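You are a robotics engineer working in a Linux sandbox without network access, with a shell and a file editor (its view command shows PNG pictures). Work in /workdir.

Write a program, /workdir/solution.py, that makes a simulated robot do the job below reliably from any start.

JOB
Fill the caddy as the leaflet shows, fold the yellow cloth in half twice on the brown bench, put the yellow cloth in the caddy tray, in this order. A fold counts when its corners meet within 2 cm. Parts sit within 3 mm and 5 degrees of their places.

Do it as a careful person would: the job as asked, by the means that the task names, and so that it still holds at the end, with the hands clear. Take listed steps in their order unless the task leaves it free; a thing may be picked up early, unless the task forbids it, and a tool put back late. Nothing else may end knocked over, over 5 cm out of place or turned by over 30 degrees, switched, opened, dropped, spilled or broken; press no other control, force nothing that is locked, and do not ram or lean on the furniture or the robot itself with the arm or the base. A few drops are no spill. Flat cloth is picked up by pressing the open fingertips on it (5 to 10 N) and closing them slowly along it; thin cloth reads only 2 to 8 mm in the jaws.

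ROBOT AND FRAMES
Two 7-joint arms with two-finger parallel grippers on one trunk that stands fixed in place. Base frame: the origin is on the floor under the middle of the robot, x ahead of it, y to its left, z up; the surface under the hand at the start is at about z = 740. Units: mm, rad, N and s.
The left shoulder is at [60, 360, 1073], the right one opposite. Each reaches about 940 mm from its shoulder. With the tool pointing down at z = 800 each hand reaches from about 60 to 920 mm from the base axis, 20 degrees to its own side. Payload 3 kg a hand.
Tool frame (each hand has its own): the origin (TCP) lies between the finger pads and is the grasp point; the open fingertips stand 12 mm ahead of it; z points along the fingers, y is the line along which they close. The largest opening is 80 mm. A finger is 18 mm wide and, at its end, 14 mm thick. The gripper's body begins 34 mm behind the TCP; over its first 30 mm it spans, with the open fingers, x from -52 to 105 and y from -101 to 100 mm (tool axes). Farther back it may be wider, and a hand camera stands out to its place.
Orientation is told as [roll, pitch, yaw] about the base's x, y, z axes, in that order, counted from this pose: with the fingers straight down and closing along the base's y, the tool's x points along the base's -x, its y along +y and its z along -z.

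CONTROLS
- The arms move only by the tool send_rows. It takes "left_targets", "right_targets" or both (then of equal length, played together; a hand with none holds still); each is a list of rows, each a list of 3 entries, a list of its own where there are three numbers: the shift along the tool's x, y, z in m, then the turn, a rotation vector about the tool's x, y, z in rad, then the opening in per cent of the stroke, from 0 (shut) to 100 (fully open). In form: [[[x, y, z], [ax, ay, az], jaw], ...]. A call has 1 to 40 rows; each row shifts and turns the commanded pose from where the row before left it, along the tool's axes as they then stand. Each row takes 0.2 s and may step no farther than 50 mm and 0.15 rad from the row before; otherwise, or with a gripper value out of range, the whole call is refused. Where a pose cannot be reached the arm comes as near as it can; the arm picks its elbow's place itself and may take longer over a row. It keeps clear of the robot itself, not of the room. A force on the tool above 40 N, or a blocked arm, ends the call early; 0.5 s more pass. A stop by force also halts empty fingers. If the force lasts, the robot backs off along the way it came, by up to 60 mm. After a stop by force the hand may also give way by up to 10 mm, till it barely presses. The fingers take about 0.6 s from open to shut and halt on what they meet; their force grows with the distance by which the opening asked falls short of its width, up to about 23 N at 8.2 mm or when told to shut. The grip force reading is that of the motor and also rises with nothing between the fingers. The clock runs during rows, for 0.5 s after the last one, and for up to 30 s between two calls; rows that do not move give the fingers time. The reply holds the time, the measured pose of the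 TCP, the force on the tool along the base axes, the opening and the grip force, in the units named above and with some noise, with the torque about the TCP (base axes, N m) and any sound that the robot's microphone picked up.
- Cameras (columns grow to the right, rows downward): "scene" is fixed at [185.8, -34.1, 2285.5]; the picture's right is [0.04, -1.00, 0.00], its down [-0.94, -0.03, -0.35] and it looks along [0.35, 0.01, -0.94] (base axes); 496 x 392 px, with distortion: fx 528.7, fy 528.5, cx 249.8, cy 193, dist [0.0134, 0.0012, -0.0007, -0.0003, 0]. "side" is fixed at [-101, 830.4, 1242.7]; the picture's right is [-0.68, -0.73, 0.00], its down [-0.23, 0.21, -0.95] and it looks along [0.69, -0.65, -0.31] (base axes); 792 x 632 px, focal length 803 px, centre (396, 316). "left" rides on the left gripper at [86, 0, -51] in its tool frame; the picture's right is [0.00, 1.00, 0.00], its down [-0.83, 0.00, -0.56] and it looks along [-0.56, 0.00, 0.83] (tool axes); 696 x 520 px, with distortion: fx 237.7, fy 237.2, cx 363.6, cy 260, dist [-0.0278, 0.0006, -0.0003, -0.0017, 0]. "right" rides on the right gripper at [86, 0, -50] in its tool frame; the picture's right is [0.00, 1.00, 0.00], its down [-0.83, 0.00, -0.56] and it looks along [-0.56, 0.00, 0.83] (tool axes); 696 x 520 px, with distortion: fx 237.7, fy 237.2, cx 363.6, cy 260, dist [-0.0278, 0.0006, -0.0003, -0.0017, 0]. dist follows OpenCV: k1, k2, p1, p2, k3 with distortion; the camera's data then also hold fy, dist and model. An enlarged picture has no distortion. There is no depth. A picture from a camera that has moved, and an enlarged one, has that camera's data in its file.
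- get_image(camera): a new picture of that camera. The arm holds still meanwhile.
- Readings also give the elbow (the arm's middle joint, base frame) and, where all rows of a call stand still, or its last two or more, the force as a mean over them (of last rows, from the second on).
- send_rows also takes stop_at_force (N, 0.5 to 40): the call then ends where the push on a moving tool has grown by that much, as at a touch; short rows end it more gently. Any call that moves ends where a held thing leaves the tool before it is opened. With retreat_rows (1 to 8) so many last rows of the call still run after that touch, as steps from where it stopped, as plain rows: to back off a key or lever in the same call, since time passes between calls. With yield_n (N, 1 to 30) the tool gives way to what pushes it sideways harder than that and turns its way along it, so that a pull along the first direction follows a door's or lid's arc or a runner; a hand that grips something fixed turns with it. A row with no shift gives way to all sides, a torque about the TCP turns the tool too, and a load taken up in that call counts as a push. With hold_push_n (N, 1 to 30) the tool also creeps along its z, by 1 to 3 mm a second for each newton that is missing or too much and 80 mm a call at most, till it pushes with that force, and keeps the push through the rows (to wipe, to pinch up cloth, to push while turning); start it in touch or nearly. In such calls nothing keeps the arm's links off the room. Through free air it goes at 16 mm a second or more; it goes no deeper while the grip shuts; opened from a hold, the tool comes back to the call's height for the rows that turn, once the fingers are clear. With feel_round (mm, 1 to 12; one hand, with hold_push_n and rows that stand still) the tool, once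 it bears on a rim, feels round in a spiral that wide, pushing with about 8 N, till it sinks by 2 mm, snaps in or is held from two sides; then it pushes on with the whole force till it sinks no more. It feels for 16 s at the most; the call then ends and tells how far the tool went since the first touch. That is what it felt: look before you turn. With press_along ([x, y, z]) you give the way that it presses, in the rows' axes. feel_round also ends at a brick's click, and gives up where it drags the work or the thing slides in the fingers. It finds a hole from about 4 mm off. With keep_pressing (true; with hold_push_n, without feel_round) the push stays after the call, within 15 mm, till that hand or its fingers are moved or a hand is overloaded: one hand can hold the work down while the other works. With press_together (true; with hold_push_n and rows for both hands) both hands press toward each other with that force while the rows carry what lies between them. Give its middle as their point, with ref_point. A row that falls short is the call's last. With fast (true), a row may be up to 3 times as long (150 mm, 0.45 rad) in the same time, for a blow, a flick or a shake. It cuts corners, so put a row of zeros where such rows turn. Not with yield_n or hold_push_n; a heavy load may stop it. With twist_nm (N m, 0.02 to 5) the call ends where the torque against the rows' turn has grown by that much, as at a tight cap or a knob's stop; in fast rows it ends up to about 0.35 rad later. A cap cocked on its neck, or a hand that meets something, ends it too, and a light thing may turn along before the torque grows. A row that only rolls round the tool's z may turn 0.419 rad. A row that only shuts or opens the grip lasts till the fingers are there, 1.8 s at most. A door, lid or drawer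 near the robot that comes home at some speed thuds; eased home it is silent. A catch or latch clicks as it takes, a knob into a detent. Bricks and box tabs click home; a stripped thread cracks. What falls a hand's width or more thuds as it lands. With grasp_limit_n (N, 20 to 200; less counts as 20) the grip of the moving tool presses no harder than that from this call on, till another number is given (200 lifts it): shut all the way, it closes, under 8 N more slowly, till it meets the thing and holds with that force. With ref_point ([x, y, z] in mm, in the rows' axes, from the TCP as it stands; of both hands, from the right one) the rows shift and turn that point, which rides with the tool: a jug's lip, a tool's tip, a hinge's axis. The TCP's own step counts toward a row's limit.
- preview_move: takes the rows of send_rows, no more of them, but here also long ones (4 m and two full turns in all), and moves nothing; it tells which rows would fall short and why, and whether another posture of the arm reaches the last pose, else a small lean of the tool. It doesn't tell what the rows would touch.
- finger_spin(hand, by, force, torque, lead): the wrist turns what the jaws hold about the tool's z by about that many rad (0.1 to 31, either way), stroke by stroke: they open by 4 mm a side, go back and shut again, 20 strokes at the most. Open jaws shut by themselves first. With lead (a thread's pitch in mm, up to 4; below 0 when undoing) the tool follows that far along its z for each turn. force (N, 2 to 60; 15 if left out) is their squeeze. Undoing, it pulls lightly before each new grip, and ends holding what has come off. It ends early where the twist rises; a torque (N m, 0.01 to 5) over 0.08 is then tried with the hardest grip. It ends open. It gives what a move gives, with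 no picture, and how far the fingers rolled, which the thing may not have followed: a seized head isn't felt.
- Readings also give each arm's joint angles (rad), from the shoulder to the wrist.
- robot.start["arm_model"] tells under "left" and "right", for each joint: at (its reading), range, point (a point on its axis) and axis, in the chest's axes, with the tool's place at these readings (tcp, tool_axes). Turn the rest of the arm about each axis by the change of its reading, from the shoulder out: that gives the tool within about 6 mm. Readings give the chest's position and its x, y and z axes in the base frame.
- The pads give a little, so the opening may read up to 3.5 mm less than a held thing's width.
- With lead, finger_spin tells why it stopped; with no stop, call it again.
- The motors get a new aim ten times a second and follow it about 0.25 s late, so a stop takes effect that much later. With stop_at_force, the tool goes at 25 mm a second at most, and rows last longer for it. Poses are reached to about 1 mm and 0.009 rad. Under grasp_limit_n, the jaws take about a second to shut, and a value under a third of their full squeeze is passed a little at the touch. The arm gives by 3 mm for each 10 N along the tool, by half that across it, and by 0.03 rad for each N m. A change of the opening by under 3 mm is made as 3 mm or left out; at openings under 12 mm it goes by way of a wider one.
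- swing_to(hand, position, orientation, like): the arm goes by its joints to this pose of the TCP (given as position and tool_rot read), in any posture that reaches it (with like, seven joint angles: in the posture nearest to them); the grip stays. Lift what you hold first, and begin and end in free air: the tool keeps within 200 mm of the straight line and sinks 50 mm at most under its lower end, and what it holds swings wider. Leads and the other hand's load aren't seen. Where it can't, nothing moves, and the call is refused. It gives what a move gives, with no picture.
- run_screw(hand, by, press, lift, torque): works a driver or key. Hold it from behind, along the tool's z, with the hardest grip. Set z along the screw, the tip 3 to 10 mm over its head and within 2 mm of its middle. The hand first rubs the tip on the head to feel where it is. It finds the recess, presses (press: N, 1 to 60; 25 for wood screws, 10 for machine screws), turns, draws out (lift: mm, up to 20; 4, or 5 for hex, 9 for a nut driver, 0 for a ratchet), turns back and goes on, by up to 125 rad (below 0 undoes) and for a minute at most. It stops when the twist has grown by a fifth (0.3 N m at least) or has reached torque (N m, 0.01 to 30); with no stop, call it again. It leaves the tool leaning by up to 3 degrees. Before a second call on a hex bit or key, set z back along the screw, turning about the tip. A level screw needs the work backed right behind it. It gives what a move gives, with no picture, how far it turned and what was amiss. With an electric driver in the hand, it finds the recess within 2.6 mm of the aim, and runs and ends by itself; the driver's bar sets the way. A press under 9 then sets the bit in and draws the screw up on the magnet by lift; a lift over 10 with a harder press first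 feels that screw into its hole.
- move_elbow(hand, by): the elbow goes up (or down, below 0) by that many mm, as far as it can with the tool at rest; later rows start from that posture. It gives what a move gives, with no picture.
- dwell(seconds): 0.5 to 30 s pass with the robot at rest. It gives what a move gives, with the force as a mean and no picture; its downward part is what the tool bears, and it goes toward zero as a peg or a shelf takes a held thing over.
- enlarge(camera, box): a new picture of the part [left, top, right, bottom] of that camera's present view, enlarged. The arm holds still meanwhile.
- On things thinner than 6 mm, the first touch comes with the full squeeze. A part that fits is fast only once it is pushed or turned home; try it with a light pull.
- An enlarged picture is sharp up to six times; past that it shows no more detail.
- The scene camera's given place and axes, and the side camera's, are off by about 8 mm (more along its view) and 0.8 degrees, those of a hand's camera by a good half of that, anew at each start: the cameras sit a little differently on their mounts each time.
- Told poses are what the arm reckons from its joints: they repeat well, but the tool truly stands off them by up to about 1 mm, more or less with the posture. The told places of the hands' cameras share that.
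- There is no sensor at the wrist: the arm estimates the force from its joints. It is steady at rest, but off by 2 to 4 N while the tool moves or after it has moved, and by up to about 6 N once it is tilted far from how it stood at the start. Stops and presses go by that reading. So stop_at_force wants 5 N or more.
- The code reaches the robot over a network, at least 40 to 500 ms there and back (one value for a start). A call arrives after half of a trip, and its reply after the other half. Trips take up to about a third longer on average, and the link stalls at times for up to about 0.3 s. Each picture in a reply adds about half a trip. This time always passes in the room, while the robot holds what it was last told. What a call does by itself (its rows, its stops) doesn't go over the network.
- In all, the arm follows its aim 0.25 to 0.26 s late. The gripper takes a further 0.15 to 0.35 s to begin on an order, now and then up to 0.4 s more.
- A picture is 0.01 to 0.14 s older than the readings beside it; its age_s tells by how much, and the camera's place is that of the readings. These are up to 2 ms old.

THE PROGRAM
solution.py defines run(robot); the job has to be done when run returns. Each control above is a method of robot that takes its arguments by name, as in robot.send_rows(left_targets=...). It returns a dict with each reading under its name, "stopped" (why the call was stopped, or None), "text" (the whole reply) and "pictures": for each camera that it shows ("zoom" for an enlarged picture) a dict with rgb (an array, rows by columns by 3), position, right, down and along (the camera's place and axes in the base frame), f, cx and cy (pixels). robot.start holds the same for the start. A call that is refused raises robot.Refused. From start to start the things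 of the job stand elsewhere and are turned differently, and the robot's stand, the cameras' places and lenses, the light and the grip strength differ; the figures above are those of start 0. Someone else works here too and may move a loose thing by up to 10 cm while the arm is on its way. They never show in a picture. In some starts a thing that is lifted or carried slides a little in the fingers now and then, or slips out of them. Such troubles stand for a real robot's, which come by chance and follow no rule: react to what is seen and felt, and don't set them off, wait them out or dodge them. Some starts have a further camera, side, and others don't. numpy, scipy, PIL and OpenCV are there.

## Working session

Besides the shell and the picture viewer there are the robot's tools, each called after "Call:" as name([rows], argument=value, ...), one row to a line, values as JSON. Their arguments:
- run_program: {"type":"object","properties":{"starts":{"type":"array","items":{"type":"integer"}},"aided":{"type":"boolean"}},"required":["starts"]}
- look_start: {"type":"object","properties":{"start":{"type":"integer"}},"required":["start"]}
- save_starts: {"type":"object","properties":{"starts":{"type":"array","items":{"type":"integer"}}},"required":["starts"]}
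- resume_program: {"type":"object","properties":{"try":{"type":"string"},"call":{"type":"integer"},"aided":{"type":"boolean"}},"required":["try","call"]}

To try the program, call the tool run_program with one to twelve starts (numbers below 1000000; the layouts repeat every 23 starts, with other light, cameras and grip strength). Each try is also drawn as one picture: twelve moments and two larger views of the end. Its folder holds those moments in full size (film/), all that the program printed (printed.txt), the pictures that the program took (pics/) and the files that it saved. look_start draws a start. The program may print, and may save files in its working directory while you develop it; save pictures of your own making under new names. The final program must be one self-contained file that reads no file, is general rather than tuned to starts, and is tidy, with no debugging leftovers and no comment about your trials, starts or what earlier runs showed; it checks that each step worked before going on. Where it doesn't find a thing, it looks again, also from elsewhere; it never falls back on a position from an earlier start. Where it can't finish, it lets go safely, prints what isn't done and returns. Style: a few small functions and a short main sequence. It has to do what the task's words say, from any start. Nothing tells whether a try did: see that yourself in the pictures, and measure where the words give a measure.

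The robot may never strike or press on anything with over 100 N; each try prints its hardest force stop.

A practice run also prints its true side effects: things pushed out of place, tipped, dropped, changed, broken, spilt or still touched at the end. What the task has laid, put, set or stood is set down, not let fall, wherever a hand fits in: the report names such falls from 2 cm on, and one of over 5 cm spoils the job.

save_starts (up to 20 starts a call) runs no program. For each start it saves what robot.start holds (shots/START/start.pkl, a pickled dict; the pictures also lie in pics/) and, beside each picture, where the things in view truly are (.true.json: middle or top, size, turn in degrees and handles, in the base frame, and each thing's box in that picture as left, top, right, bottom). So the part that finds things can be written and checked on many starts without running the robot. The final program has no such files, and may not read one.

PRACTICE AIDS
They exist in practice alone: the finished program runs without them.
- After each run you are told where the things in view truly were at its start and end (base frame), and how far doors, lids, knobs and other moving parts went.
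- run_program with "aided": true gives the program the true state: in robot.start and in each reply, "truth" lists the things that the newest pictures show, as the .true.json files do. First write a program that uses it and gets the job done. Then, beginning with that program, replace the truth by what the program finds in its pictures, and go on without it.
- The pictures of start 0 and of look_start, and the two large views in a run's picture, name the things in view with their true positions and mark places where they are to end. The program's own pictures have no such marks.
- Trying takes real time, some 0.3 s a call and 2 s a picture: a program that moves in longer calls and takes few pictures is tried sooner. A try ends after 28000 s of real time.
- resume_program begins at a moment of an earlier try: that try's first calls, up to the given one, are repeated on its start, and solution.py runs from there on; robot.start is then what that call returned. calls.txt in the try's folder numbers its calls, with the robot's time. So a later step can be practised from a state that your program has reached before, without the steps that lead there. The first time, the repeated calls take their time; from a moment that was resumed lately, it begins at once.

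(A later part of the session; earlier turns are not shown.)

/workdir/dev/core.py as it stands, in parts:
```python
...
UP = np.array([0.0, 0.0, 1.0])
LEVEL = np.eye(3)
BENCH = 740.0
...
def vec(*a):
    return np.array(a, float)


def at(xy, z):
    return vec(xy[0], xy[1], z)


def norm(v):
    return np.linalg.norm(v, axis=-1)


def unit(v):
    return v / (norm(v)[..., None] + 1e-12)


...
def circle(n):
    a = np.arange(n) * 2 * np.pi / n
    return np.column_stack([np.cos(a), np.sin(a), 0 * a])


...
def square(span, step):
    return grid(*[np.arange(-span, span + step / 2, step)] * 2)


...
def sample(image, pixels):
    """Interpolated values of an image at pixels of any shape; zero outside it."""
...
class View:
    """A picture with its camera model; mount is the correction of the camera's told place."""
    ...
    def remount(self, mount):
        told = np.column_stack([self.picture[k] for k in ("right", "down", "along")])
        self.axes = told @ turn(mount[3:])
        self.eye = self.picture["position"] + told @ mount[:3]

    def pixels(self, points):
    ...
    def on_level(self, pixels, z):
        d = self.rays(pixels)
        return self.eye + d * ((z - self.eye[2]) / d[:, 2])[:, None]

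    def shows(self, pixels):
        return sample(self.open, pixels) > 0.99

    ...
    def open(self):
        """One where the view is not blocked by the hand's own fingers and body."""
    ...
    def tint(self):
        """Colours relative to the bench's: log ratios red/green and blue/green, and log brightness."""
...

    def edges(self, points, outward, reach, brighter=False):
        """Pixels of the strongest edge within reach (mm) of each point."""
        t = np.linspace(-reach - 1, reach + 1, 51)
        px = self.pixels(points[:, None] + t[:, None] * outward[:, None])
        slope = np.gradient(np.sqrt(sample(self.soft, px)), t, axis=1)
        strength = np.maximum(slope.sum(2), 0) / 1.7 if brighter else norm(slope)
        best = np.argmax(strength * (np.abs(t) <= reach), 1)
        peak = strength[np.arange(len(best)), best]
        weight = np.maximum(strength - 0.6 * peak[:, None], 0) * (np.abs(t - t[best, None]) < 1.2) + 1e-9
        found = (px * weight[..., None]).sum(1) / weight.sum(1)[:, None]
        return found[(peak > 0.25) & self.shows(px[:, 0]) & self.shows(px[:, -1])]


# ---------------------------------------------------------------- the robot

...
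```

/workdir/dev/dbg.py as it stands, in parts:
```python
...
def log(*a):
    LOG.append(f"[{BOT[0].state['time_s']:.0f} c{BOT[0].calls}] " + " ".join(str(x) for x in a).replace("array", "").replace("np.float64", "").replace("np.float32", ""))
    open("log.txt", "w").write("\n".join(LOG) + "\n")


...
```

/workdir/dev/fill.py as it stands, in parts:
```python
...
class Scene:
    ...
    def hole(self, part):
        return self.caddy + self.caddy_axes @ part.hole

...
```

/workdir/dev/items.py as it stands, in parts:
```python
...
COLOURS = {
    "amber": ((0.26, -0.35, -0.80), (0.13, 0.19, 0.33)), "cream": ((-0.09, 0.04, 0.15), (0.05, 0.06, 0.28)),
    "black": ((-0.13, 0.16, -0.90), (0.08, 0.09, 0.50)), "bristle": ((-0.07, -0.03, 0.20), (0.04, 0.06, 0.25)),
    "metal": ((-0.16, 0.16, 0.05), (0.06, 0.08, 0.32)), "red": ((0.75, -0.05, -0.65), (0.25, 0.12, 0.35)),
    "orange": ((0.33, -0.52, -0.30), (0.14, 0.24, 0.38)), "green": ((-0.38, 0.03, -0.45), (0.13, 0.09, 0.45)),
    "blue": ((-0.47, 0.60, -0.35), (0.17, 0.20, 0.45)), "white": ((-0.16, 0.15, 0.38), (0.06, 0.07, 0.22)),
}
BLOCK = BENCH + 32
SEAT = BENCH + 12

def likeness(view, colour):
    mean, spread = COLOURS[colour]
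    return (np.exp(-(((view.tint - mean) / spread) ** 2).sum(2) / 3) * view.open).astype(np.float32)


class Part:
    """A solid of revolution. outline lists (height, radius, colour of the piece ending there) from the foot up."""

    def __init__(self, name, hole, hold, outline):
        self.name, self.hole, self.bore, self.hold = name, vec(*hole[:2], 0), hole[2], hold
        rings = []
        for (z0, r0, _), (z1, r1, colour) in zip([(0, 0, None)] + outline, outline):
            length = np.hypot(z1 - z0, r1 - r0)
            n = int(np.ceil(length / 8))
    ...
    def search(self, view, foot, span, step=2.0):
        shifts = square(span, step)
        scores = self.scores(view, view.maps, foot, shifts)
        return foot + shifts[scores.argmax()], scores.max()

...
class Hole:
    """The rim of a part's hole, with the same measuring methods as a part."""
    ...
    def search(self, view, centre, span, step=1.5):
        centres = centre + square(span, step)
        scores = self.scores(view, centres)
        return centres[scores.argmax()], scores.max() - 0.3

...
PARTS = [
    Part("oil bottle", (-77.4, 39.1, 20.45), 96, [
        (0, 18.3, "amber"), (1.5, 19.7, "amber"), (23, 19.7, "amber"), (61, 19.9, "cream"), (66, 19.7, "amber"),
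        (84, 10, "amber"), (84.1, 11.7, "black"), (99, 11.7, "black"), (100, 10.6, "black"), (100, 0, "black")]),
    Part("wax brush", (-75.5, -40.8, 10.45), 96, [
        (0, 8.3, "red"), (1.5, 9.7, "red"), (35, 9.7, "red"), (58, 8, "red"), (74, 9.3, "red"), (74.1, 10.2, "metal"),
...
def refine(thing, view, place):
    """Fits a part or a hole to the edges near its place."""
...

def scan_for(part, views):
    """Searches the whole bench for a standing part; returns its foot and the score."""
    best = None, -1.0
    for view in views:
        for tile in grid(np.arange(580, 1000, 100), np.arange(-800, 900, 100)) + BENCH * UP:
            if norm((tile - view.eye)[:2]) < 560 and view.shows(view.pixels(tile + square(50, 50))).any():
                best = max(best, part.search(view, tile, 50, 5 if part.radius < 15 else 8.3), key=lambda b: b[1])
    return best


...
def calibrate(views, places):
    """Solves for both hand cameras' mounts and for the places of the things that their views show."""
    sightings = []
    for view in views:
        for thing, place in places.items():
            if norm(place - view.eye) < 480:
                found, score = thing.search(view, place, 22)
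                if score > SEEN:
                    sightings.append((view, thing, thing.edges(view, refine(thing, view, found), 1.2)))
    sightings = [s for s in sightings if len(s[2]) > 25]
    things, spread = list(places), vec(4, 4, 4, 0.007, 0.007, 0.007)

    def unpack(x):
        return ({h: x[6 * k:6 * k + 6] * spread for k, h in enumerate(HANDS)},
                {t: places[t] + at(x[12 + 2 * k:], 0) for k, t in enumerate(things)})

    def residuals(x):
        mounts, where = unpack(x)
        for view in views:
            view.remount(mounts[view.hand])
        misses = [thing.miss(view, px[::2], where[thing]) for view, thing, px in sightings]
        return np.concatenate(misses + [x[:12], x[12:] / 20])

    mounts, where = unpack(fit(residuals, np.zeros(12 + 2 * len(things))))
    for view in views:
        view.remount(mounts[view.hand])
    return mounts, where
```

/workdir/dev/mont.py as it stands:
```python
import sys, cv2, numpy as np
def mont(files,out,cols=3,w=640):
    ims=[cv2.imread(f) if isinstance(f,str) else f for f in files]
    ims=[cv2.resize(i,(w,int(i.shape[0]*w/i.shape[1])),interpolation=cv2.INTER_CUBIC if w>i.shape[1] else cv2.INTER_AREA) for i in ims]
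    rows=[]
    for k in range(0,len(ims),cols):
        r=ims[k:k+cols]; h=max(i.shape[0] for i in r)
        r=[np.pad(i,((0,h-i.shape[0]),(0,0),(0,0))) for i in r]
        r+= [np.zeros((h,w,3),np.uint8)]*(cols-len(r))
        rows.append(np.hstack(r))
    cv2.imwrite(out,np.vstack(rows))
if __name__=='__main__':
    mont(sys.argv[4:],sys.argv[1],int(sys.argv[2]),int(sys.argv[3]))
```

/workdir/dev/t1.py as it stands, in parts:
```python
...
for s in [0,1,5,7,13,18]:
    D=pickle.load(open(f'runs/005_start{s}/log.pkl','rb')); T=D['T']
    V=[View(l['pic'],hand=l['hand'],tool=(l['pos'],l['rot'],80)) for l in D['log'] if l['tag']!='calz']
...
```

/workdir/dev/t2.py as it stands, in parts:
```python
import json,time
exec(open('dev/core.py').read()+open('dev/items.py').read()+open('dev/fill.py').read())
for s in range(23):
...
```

```bash
cd /workdir; grep -B3 -A1 "STOPPED" runs/006_start7/log.txt | cut -c1-260; cat > dev/lv.py <<'E'
import pickle,sys,cv2,numpy as np
sys.path.insert(0,'/workdir/dev')
from mont import mont
def load(run):
    V=pickle.load(open(f'/workdir/runs/{run}/views.pkl','rb'))
    for v in V: v['pic']['rgb']=cv2.imdecode(v['pic']['rgb'],1)
    return V
if __name__=='__main__':
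    ims=[]
    for a in sys.argv[3:]:
        run,cs=a.split(':'); V={v['call']:v for v in load(run)}
        for c in (cs.split(',') if cs!='all' else V):
            im=V[int(c)]['pic']['rgb'][...,::-1].copy(); cv2.putText(im,f"{run.split('_')[1]} c{c}",(5,22),0,.8,(0,0,255),2); ims.append(im)
    mont(ims,'/workdir/dev/m.png',int(sys.argv[1]),int(sys.argv[2]))
E
python3 dev/lv.py 3 620 006_start3:21,23,24,39,41,42,69,71,72
```

```text
[129 c66] seen touch-up pen [795.  164.6 740. ] TRUE [794.0, 165.0, 796.0] tilt 0 z [740.0, 852.0]
[133 c68] gripped 16.4 [-0.59 -0.35  0.5 ] [ 1.   0.4 -1.1] TRUE [794.0, 165.0, 796.0] tilt 0 z [740.0, 852.0]
[137 c71] hover 16.2 [574.    0.4 763.4] TRUE [572.0, 3.0, 805.0] tilt 1 z [749.0, 861.0]
[141 c74] STOPPED stopped in row 1 (left hand): the force on the tool passed its limit at 53 N (the readings are from after the stop); the commanded pose is now the measured one
[142 c75] near [ 3.2 -1.9 10. ] [ 2.6 -0.6 20.7]
```

View /workdir/dev/m.png

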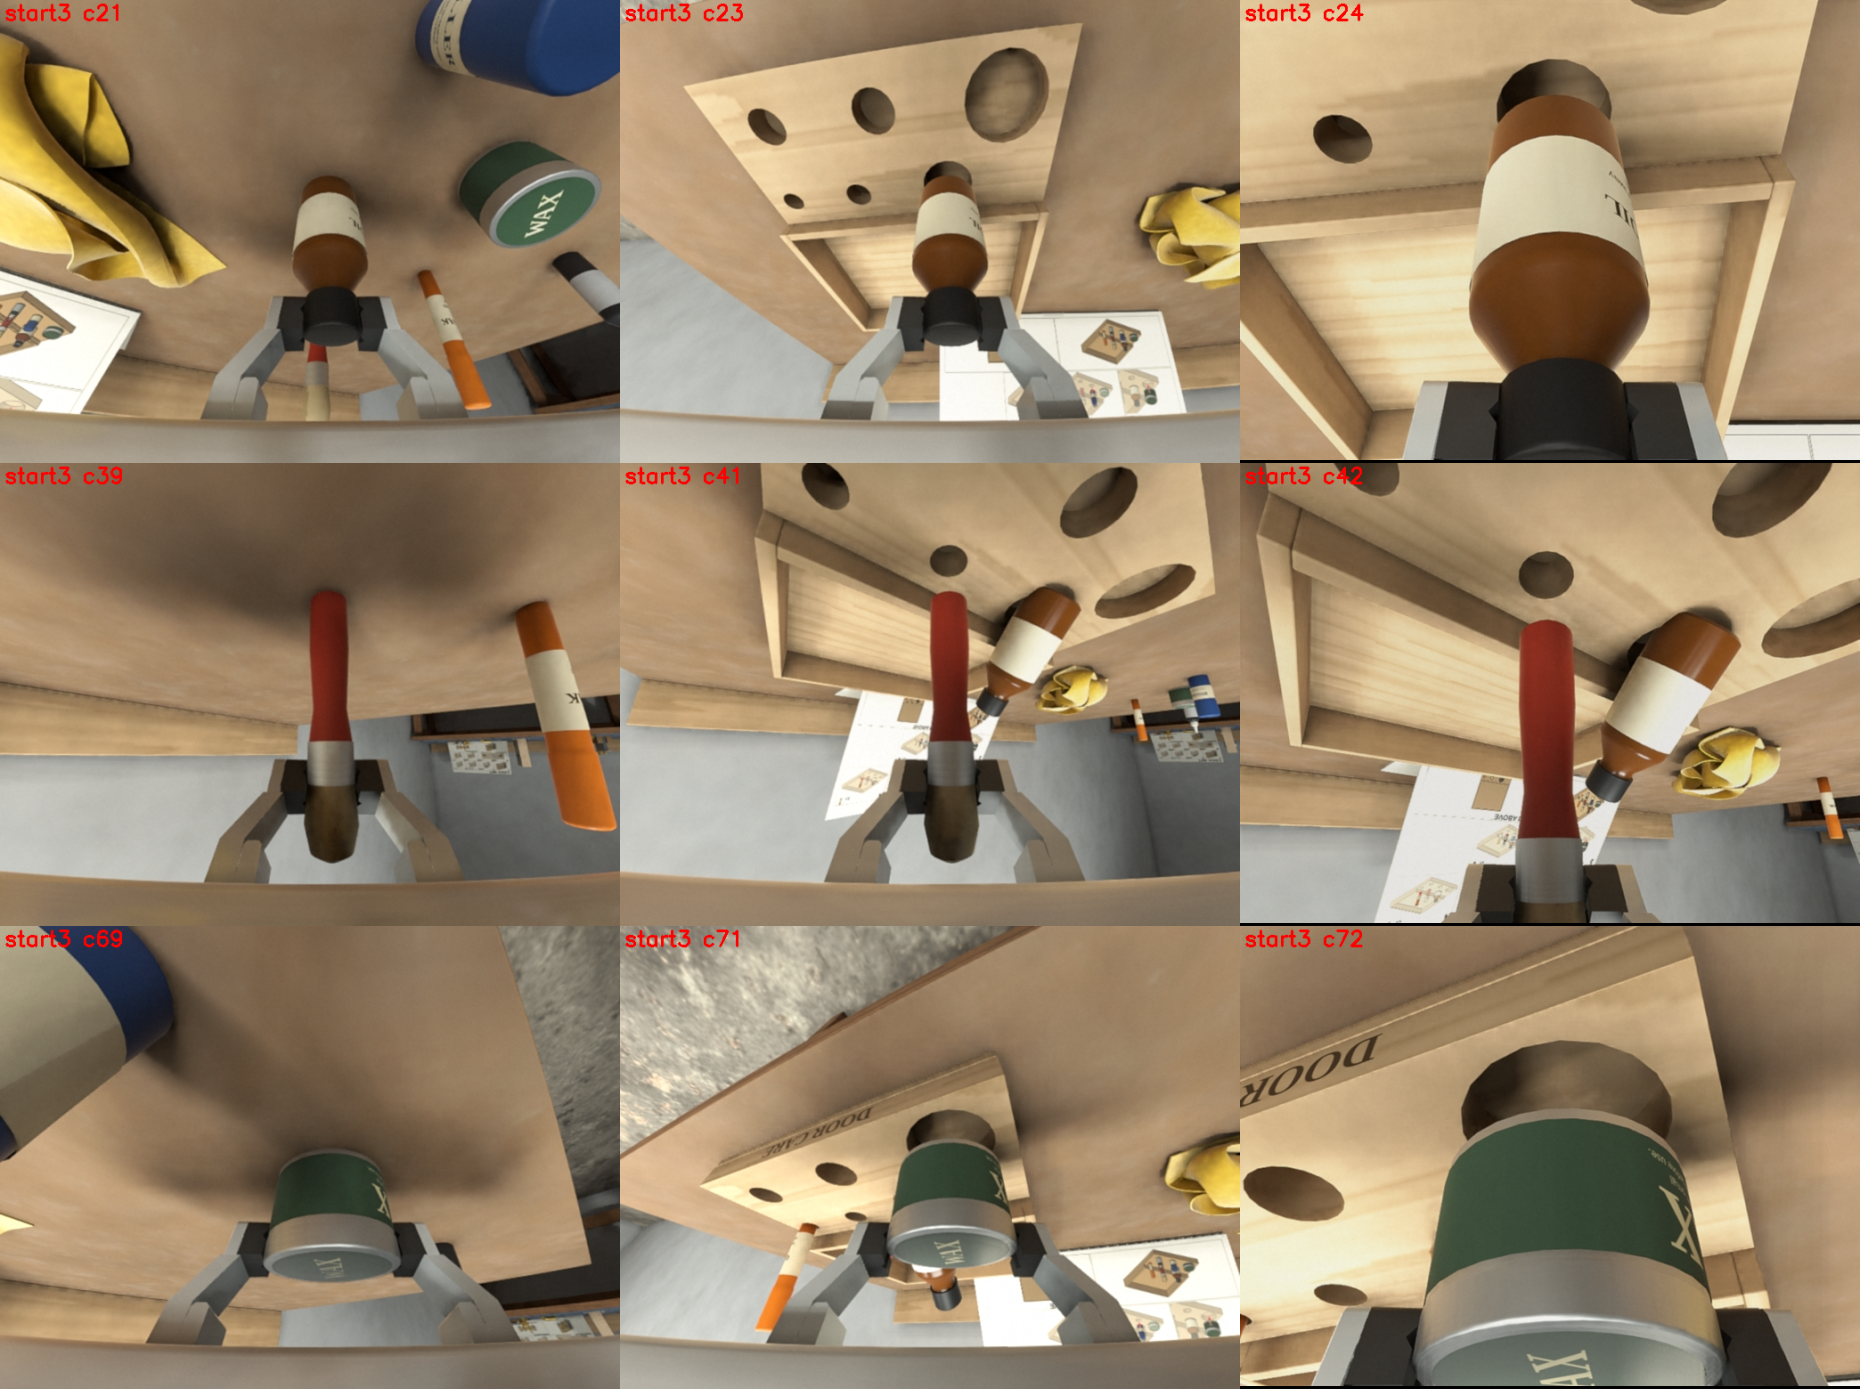

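```bash
cd /workdir
cat > dev/ba.py <<'E'
import pickle,sys
exec(open('dev/core.py').read()+open('dev/items.py').read())
H=np.array([[*p.hole[:2],p.bore] for p in PARTS]); Z=768.
starts=[0,1,5,7,13,18]; S=vec(1,1,1,.002,.002,.002)
D={s:pickle.load(open(f'runs/005_start{s}/log.pkl','rb')) for s in starts}
M={s:np.zeros(6) for s in starts}
for it in range(3):
    obs=[]
    for s in starts:
        c=vec(*D[s]['T']['caddy']['centre'][:2])
        for l in D[s]['log']:
            if l['hand']!='right': continue
            v=View(l['pic'],M[s],tool=(l['pos'],l['rot'],80))
            for k,p in enumerate(PARTS):
                h=Hole(H[k,2]); f,sc=h.search(v,at(c+H[k,:2],Z),14 if it==0 else 3)
                if sc>.4: obs.append((s,v,h.edges(v,refine(h,v,f),1.2),k,c))
    def res(x):
        h=x[:18].reshape(6,3); out=[]
        for s,v,px,k,c in obs:
            j=starts.index(s); v.remount(x[18+6*j:24+6*j]*S)
            out.append(norm(v.on_level(px,Z)[:,:2]-c-h[k,:2])-h[k,2])
        return np.concatenate(out+[x[18:]*0.5])
    x=np.r_[H.ravel(),np.concatenate([M[s]/S for s in starts])]
    r=least_squares(res,x,loss='soft_l1',f_scale=0.3); x=r.x
    H=x[:18].reshape(6,3)
    for k,s in enumerate(starts): M[s]=x[18+6*k:24+6*k]*S
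    print(it,np.median(abs(r.fun)))
np.set_printoptions(precision=2,suppress=True,linewidth=150)
print(H)
for s in starts: print(s,M[s][:3],np.degrees(M[s][3:]))
E
python3 dev/ba.py; for s in 0 1 7; do grep -e " left TRUE" runs/006_start$s/log.txt | cut -c1-80; done
```

```text
0 0.23067951467683478
1 0.2310058915436759
2 0.2321030185771633
[[ -77.37   39.1    20.46]
 [ -75.49  -40.83   10.46]
 [ -75.64 -103.79    8.38]
 [-135.24   84.2    27.43]
 [-138.34   -5.72   14.49]
 [-138.54  -85.63   12.48]]
0 [-1.01  1.16  3.26] [-0.13 -0.29  0.45]
1 [ 2.46 -1.78  1.4 ] [-0.37  0.05  0.32]
5 [ 0.06  0.36 -2.12] [-0.32 -0.19 -0.12]
7 [-0.61  6.85  1.29] [-0.27  0.22  0.22]
13 [ 0.92  0.32 -0.94] [-0.32 -0.3   0.06]
18 [ 4.18 -1.84  4.55] [-0.41 -0.    0.01]
[49 c28] left TRUE [652.0, -281.0, 798.0] tilt 0 z [748.0, 848.0]
[70 c41] left TRUE [654.0, -361.0, 808.0] tilt 0 z [748.0, 869.0]
[92 c56] left TRUE [577.0, 1.0, 796.0] tilt 0 z [740.0, 852.0]
[123 c73] left TRUE [655.0, -422.0, 804.0] tilt 0 z [748.0, 860.0]
[166 c90] left TRUE [592.0, -232.0, 779.0] tilt 27 z [743.0, 815.0]
[188 c105] left TRUE [575.0, 0.0, 779.0] tilt 0 z [740.0, 818.0]
[219 c122] left TRUE [589.0, -325.0, 787.0] tilt 0 z [748.0, 826.0]
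[242 c137] left TRUE [575.0, 0.0, 788.0] tilt 0 z [740.0, 836.0]
[286 c155] left TRUE [632.0, -403.0, 783.0] tilt 84 z [762.0, 803.0]
[46 c31] left TRUE [653.0, -130.0, 798.0] tilt 0 z [748.0, 848.0]
[66 c46] left TRUE [654.0, -210.0, 808.0] tilt 0 z [748.0, 869.0]
[86 c63] left TRUE [574.0, 60.0, 796.0] tilt 0 z [740.0, 852.0]
[127 c80] left TRUE [654.0, -273.0, 804.0] tilt 0 z [748.0, 860.0]
[168 c98] left TRUE [594.0, -85.0, 780.0] tilt 36 z [741.0, 820.0]
[188 c112] left TRUE [575.0, 159.0, 779.0] tilt 0 z [740.0, 818.0]
[211 c128] left TRUE [588.0, -175.0, 787.0] tilt 0 z [748.0, 826.0]
[230 c143] left TRUE [575.0, 60.0, 788.0] tilt 0 z [740.0, 836.0]
[268 c157] left TRUE [629.0, -254.0, 780.0] tilt 90 z [766.0, 794.0]
[73 c32] left TRUE [669.0, -431.0, 802.0] tilt 52 z [753.0, 850.0]
[97 c47] left TRUE [574.0, 2.0, 800.0] tilt 0 z [740.0, 861.0]
[123 c63] left TRUE [654.0, -510.0, 808.0] tilt 0 z [748.0, 869.0]
[146 c78] left TRUE [575.0, 1.0, 796.0] tilt 1 z [740.0, 852.0]
[170 c92] left TRUE [654.0, -573.0, 804.0] tilt 0 z [748.0, 860.0]
[196 c108] left TRUE [573.0, 1.0, 761.0] tilt 0 z [740.0, 783.0]
[220 c122] left TRUE [545.0, -73.0, 761.0] tilt 0 z [740.0, 783.0]
[245 c138] left TRUE [591.0, -475.0, 787.0] tilt 0 z [748.0, 826.0]
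[268 c153] left TRUE [590.0, -555.0, 796.0] tilt 0 z [748.0, 844.0]
```

```bash
cd /workdir; python3 - <<'E'
s=open('/workdir/dev/core.py').read()
i=s.index("    def edges(self"); j=s.index("# ---------------------------------------------------------------- the robot")
s=s[:i]+'''    def edges(self, points, across, reach, brighter=False):
        """Finds the strongest edge within reach (mm) across each point.

        Returns which were found, and for these the normal of the plane through the eye and the edge, in camera axes."""
        pixel = norm(points - self.eye)[:, None] / self.focal[0]
        t = np.linspace(-1, 1, 61) * (reach + 3 * pixel)
        px = self.pixels(points[:, None] + t[..., None] * across[:, None])
        slope = np.gradient(np.sqrt(sample(self.soft, px)), axis=1) / ((t[:, 1:2] - t[:, :1]) / pixel)[..., None]
        strength = np.maximum(slope.sum(2), 0) / 1.7 if brighter else norm(slope)
        best = np.argmax(strength * (np.abs(t) <= reach + pixel), 1)[:, None]
        peak, where = np.take_along_axis(strength, best, 1), np.take_along_axis(t, best, 1)
        weight = np.maximum(strength - 0.6 * peak, 0) * (np.abs(t - where) < 2 * pixel) + 1e-9
        ray = unit(points + across * ((t * weight).sum(1) / weight.sum(1))[:, None] - self.eye)
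        found = (peak[:, 0] > 0.2) & self.shows(px[:, 10]) & self.shows(px[:, -11])
        return found, unit(across - ray * (across * ray).sum(1)[:, None])[found] @ self.axes

    def miss(self, points, planes):
        """How far (mm) the points lie off the planes that edges gave."""
        return (((points - self.eye) @ self.axes) * planes).sum(1)


'''+s[j:]
open('/workdir/dev/core.py','w').write(s)

s=open('/workdir/dev/items.py').read()
s=s.replace("BLOCK = BENCH + 32\nSEAT = BENCH + 12","BLOCK = BENCH + 28\nSEAT = BENCH + 8")
i=s.index("class Part:"); j=s.index("def scan_for(part")
s=s[:i]+'''def round_the_axis(z, r, ways):
    """Points (or directions) with the given heights and radii, each in all the level ways."""
    return (z[:, None, None] * UP + r[:, None, None] * ways).reshape(-1, 3)


def across_rings(points, eye):
    """The outward way across the pictures of circles round the z axis."""
    way = unit(np.cross(np.cross(UP, points), points - eye))
    return way * np.sign((way[:, :2] * points[:, :2]).sum(1))[:, None]


class Part:
    """A solid of revolution. outline lists (height, radius, colour of the piece that ends there) from the foot up."""

    brighter = False

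    def __init__(self, name, hole, hold, outline):
        self.name, self.hole, self.bore, self.hold = name, vec(*hole[:2], 0), hole[2], hold
        self.corners = vec((0, 0), *[o[:2] for o in outline])
        colours = np.array([o[2] for o in outline])
        steps = np.diff(self.corners, axis=0)
        self.faces = unit(steps[:, ::-1] * [-1, 1])
        self.banded = colours[1:] != colours[:-1]
        counts = np.ceil(norm(steps) / 8).astype(int) * (norm(steps) > 2)
        piece = np.repeat(np.arange(len(steps)), counts)
        share = np.concatenate([(np.arange(n) + 0.5) / max(n, 1) for n in counts])
        self.z, self.r = (self.corners[piece] + share[:, None] * steps[piece]).T
        self.nz, self.nr = self.faces[piece].T
        self.points, self.normals = round_the_axis(self.z, self.r, circle(14)), round_the_axis(self.nz, self.nr, circle(14))
        self.areas = np.repeat(self.r * norm(steps)[piece] / counts[piece], 14)
        self.colours = np.repeat(colours[piece], 14)
        self.height, self.radius = self.corners.max(0)
        self.width = 2 * self.r[np.abs(self.z - hold) < 11].max()
        self.opening = min(80, self.width + 24)

    def scores(self, view, foot, shifts, axes=LEVEL):
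        """How well the picture's colours agree with the part at each shift from foot."""
        points, normals = foot + self.points @ axes.T, self.normals @ axes.T
        facing = (normals * unit(view.eye - points)).sum(1)
        weight = self.areas * facing * (facing > 0.3) * (points[:, 2] > BLOCK * (foot[2] == SEAT))
        total, shares = np.zeros(len(shifts)), 1e-9
        for colour in set(self.colours[weight > 0]):
            alike, mine = likeness(view, colour), self.colours == colour
            inside, rim = mine & (weight > 0), mine & (np.abs(facing) < 0.25) & (self.areas > 12)
            share = np.sqrt(weight[inside].sum())
            total += sample(alike, view.pixels(shifts[:, None] + points[inside])) @ weight[inside] / share
            if rim.any():
                total -= share * sample(alike, view.pixels(shifts[:, None] + points[rim] + 4 * normals[rim])).mean(1)
            shares += share
        return total / shares

    def contour(self, eye):
        """Points on the flanks, rims and colour borders that show from eye, and the ways across them (own axes)."""
        cos = (self.r - self.nz * (eye[2] - self.z) / (self.nr + 1e-9)) / (norm(eye[:2]) + 1e-9)
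        on = np.abs(cos) < 0.9
        angle = np.arctan2(eye[1], eye[0]) + np.arccos(cos[on])[:, None] * [-1, 1]
        ways = np.stack([np.cos(angle), np.sin(angle), 0 * angle], -1)
        rims = round_the_axis(*self.corners[1:-1].T, circle(32))
        below, above = ((round_the_axis(*f.T, circle(32)) * unit(eye - rims)).sum(1) for f in (self.faces[:-1], self.faces[1:]))
        bend = self.faces[1:, 0] * self.faces[:-1, 1] - self.faces[1:, 1] * self.faces[:-1, 0]
        rims = rims[(below * above < 0) & np.repeat(bend > 0.4, 32) | (np.minimum(below, above) > 0.3) & np.repeat(self.banded, 32)]
        return (np.vstack([round_the_axis(self.z[on], self.r[on], ways), rims]),
                np.vstack([round_the_axis(self.nz[on], self.nr[on], ways), across_rings(rims, eye)]))

    def box(self, foot, axes=LEVEL, margin=8):
        return foot + np.vstack([(self.radius + margin) * circle(8) + z * UP for z in (-margin, self.height + margin)]) @ axes.T


class Hole:
    """The rim of a part's hole; it is looked for and measured like a part."""

    brighter = True

    def __init__(self, radius):
        self.radius = radius

    def scores(self, view, centre, shifts):
        inner, outer = (view.pixels(centre + shifts[:, None] + (self.radius + d) * circle(20)) for d in (-2.2, 2.2))
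        step = (sample(view.tint[..., 2], outer) - sample(view.tint[..., 2], inner)) * view.shows(outer) * view.shows(inner)
        return np.clip(step / 0.3, -1, 1).mean(1) - 0.3

    def contour(self, eye):
        return self.radius * circle(48), across_rings(self.radius * circle(48), eye)


# In the leaflet's order: the hole's place from the caddy's middle with its radius, the height to grip at, the outline.
PARTS = [
    Part("oil bottle", (-78, 40, 20.45), 96, [
        (0, 19.3, "amber"), (23, 19.7, "amber"), (61, 19.9, "cream"), (66, 19.7, "amber"), (84, 10, "amber"),
        (84, 11.7, "black"), (100, 11.4, "black"), (100, 0, "black")]),
    Part("wax brush", (-76, -40, 10.45), 96, [
        (0, 9.4, "red"), (35, 9.7, "red"), (58, 8, "red"), (74, 9.3, "red"), (74, 10.2, "metal"), (92, 10.2, "metal"),
        (107, 11.3, "bristle"), (117, 9.2, "bristle"), (121, 0, "bristle")]),
    Part("touch-up pen", (-76.2, -103, 8.4), 92, [
        (0, 7.6, "orange"), (29, 7.9, "orange"), (70, 8.1, "cream"), (78, 8.4, "orange"), (112, 8.4, "orange"), (112, 0, "orange")]),
    Part("wax tin", (-135.8, 85, 27.45), 37, [
        (0, 26.5, "metal"), (3, 26.8, "metal"), (32, 27, "green"), (43, 27.3, "metal"), (43, 24, "metal"), (43, 0, "green")]),
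    Part("filler stick", (-138.9, -5, 14.5), 62, [
        (0, 13.6, "blue"), (21, 13.9, "blue"), (46, 14.2, "cream"), (78, 14.2, "blue"), (78, 0, "blue")]),
    Part("graphite puffer", (-139.1, -84.8, 12.5), 66, [
        (0, 11.5, "black"), (23, 11.8, "black"), (55, 12, "metal"), (62, 11.8, "black"), (68, 7, "black"), (78, 7, "white"),
        (80, 3.5, "white"), (96, 2.2, "white"), (96, 0, "white")]),
]
HOLE = {part: Hole(part.bore) for part in PARTS}
SEEN = 0.25


def fit(residuals, start):
    return least_squares(residuals, start, loss="soft_l1", f_scale=0.2).x


def search(thing, view, place, span, step=2.0):
    """The best place for a standing part or a hole within span of place, and its score."""
    shifts = square(span, step)
    scores = thing.scores(view, place, shifts)
    return place + shifts[scores.argmax()], scores.max()


def sight(thing, view, place, reach, axes=LEVEL):
    """The thing's own edge points that the view shows, and the planes in which it shows them."""
    points, across = thing.contour((view.eye - place) @ axes)
    found, planes = view.edges(place + points @ axes.T, across @ axes.T, reach, thing.brighter)
    return points[found], planes


def refine(thing, view, place):
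    """Fits a standing part or a hole to the edges near its place."""
    for reach in (2.5, 1.2, 0.7):
        points, planes = sight(thing, view, place, reach)
        place = place + at(fit(lambda d: np.r_[view.miss(place + at(d, 0) + points, planes), 0.1 * d], np.zeros(2)), 0)
    return place


'''+s[j:]
s=s.replace('''    mean, spread = COLOURS[colour]
    return (np.exp(-(((view.tint - mean) / spread) ** 2).sum(2) / 3) * view.open).astype(np.float32)''','''    """A map of how much each pixel looks like the colour."""
    if colour not in view.maps:
        mean, spread = COLOURS[colour]
        view.maps[colour] = (np.exp(-(((view.tint - mean) / spread) ** 2).sum(2) / 3) * view.open).astype(np.float32)
    return view.maps[colour]''')
s=s.replace("part.search(view, tile, 50,","search(part, view, tile, 50,")
s=s.replace('''                found, score = thing.search(view, place, 22)
                if score > SEEN:
                    sightings.append((view, thing, thing.edges(view, refine(thing, view, found), 1.2)))
    sightings = [s for s in sightings if len(s[2]) > 25]''','''                found, score = search(thing, view, place, 22)
                if score > SEEN:
                    sightings.append((view, thing, *sight(thing, view, refine(thing, view, found), 0.7)))''')
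s=s.replace("misses = [thing.miss(view, px[::2], where[thing]) for view, thing, px in sightings]","misses = [view.miss(where[thing] + points, planes) for view, thing, points, planes in sightings]")
open('/workdir/dev/items.py','w').write(s)
E
cat > dev/shape.py <<'E'
# fit the outlines to the zoomed views of standing parts and the views just after gripping
import sys,re; sys.path.insert(0,'dev')
from lv import load
exec(open('dev/core.py').read()+open('dev/items.py').read())
np.set_printoptions(precision=2,suppress=True,linewidth=170)
data={p:[] for p in PARTS}
for run in ['006_start0','006_start1','006_start3','006_start7']:
    V={v['call']:v for v in load(run)}
    for line in open(f'runs/{run}/log.txt'):
        m=re.match(r'\[\d+ c(\d+)\] (plan|seen|gripped|hover) (.*)',line)
        if not m: continue
        c=int(m[1])
        if m[2]=='plan': part=[p for p in PARTS if m[3].startswith(p.name)][0]; continue
        t=re.search(r'TRUE (\[.*?\]) tilt (\d+) z (\[.*?\])',line)
        if not t or int(t[2])>0: continue
        foot=at(eval(t[1]),eval(t[3])[0]); v=V.get(c+(m[2]!='seen'))
        if v: data[part].append((View(v['pic'],v['mount'],v['hand'],v['tool']),foot))
ims=[]
for part in PARTS:
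    C0=part.corners.copy(); outl=lambda C:[(z,r,col) for (z,r),col in zip(C[1:],cols)]
    src=open('dev/items.py').read(); k=src.index('Part("'+part.name); cols=re.findall(r', "(\w+)"\)',src[k:src.index(']),',k)+1])
    feet=[f.copy() for v,f in data[part]]; C=C0.copy()
    for reach in (4,3,2,1.5,1,.8):
        P=Part(part.name,(0,0,0),part.hold,outl(C)); S=[]
        for (v,f0),f in zip(data[part],feet):
            pts,pl=sight(P,v,f,reach); zr=np.column_stack([pts[:,2],norm(pts[:,:2])])
            # barycentric position on the outline
            a,b=C[:-1],C[1:]; t=np.clip(((zr[:,None]-a)*(b-a)).sum(2)/(((b-a)**2).sum(1)+1e-9),0,1); d=norm(zr[:,None]-a-t[...,None]*(b-a)); k=d.argmin(1)
            S.append((v,f0,k,t[np.arange(len(k)),k],unit(pts*[1,1,0]),pl))
        n=len(C)
        def res(x):
            D=C0+x[:2*n].reshape(n,2); out=[x[:2*n]*np.tile([.3,.3],n),x[[0,1,2,2*n-1]]*30,x[[2*n-2]]*5]
            for i,(v,f0,k,t,way,pl) in enumerate(S):
                zr=D[k]+t[:,None]*(D[k+1]-D[k]); d=x[2*n+3*i:2*n+3*i+3]
                out+=[v.miss(f0+d+zr[:,:1]*UP+zr[:,1:]*way,pl),d*.25]
            return np.concatenate(out)
        x=fit(res,np.r_[(C-C0).ravel(),np.concatenate([f-s[1] for f,s in zip(feet,S)])])
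        feet=[s[1]+x[2*n+3*i:2*n+3*i+3] for i,s in enumerate(S)]
        if reach<3: C=C0+x[:2*n].reshape(n,2); C[0]=0;C[1,0]=0;C[-1,1]=0
    print(part.name,len(S),'med',np.median(abs(res(x))).round(2),[(float(round(z,1)),float(round(r,1))) for z,r in C[1:]])
    print('   d',np.array([f-s[1] for f,s in zip(feet,S)]).mean(0),np.array([f-s[1] for f,s in zip(feet,S)]).std(0))
    v,f=data[part][2][0],feet[2]; im=v.rgb.copy(); pts,_=P.contour(v.eye-f)
    for p in v.pixels(pts+f): cv2.circle(im,(int(round(p[0])),int(round(p[1]))),1,(0,255,0),-1)
    ims.append(im[:,170:530,::-1])
from mont import mont
mont(ims,'dev/m.png',6,330)
E
python3 dev/shape.py
```

```text
oil bottle 12 med 0.11 [(0.0, 19.9), (23.3, 20.6), (60.6, 20.6), (65.7, 19.9), (84.4, 12.9), (84.0, 12.2), (100.8, 11.9), (100.0, 0.0)]
   d [-0.11 -0.38  1.14] [1.24 0.88 1.55]
wax brush 12 med 0.08 [(0.0, 9.9), (31.1, 9.9), (58.7, 7.9), (74.8, 9.9), (75.1, 10.5), (92.6, 10.4), (108.6, 11.6), (118.8, 9.2), (121.0, 0.0)]
   d [ 0.4  -0.66  1.44] [1.43 0.92 1.54]
touch-up pen 13 med 0.1 [(0.0, 7.9), (28.9, 8.3), (70.4, 8.4), (78.7, 8.6), (111.6, 8.5), (112.0, 0.0)]
   d [ 0.48 -0.19  1.29] [1.09 0.83 1.91]
wax tin 14 med 0.08 [(0.0, 26.3), (3.7, 27.2), (31.6, 27.0), (42.6, 27.5), (43.5, 24.1), (43.0, 0.0)]
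   d [-0.32 -0.04  1.37] [1.17 1.03 2.12]
filler stick 15 med 0.08 [(0.0, 14.0), (21.1, 14.5), (46.4, 14.7), (77.3, 14.6), (78.0, 0.0)]
   d [ 0.53 -0.01  1.07] [1.18 0.79 2.11]
graphite puffer 10 med 0.06 [(0.0, 11.9), (23.2, 12.4), (55.6, 12.6), (62.6, 11.7), (68.7, 7.3), (76.8, 7.1), (78.9, 4.9), (97.3, 1.9), (96.0, 0.0)]
   d [ 0.32 -0.44  0.86] [1.37 0.81 2.05]
```

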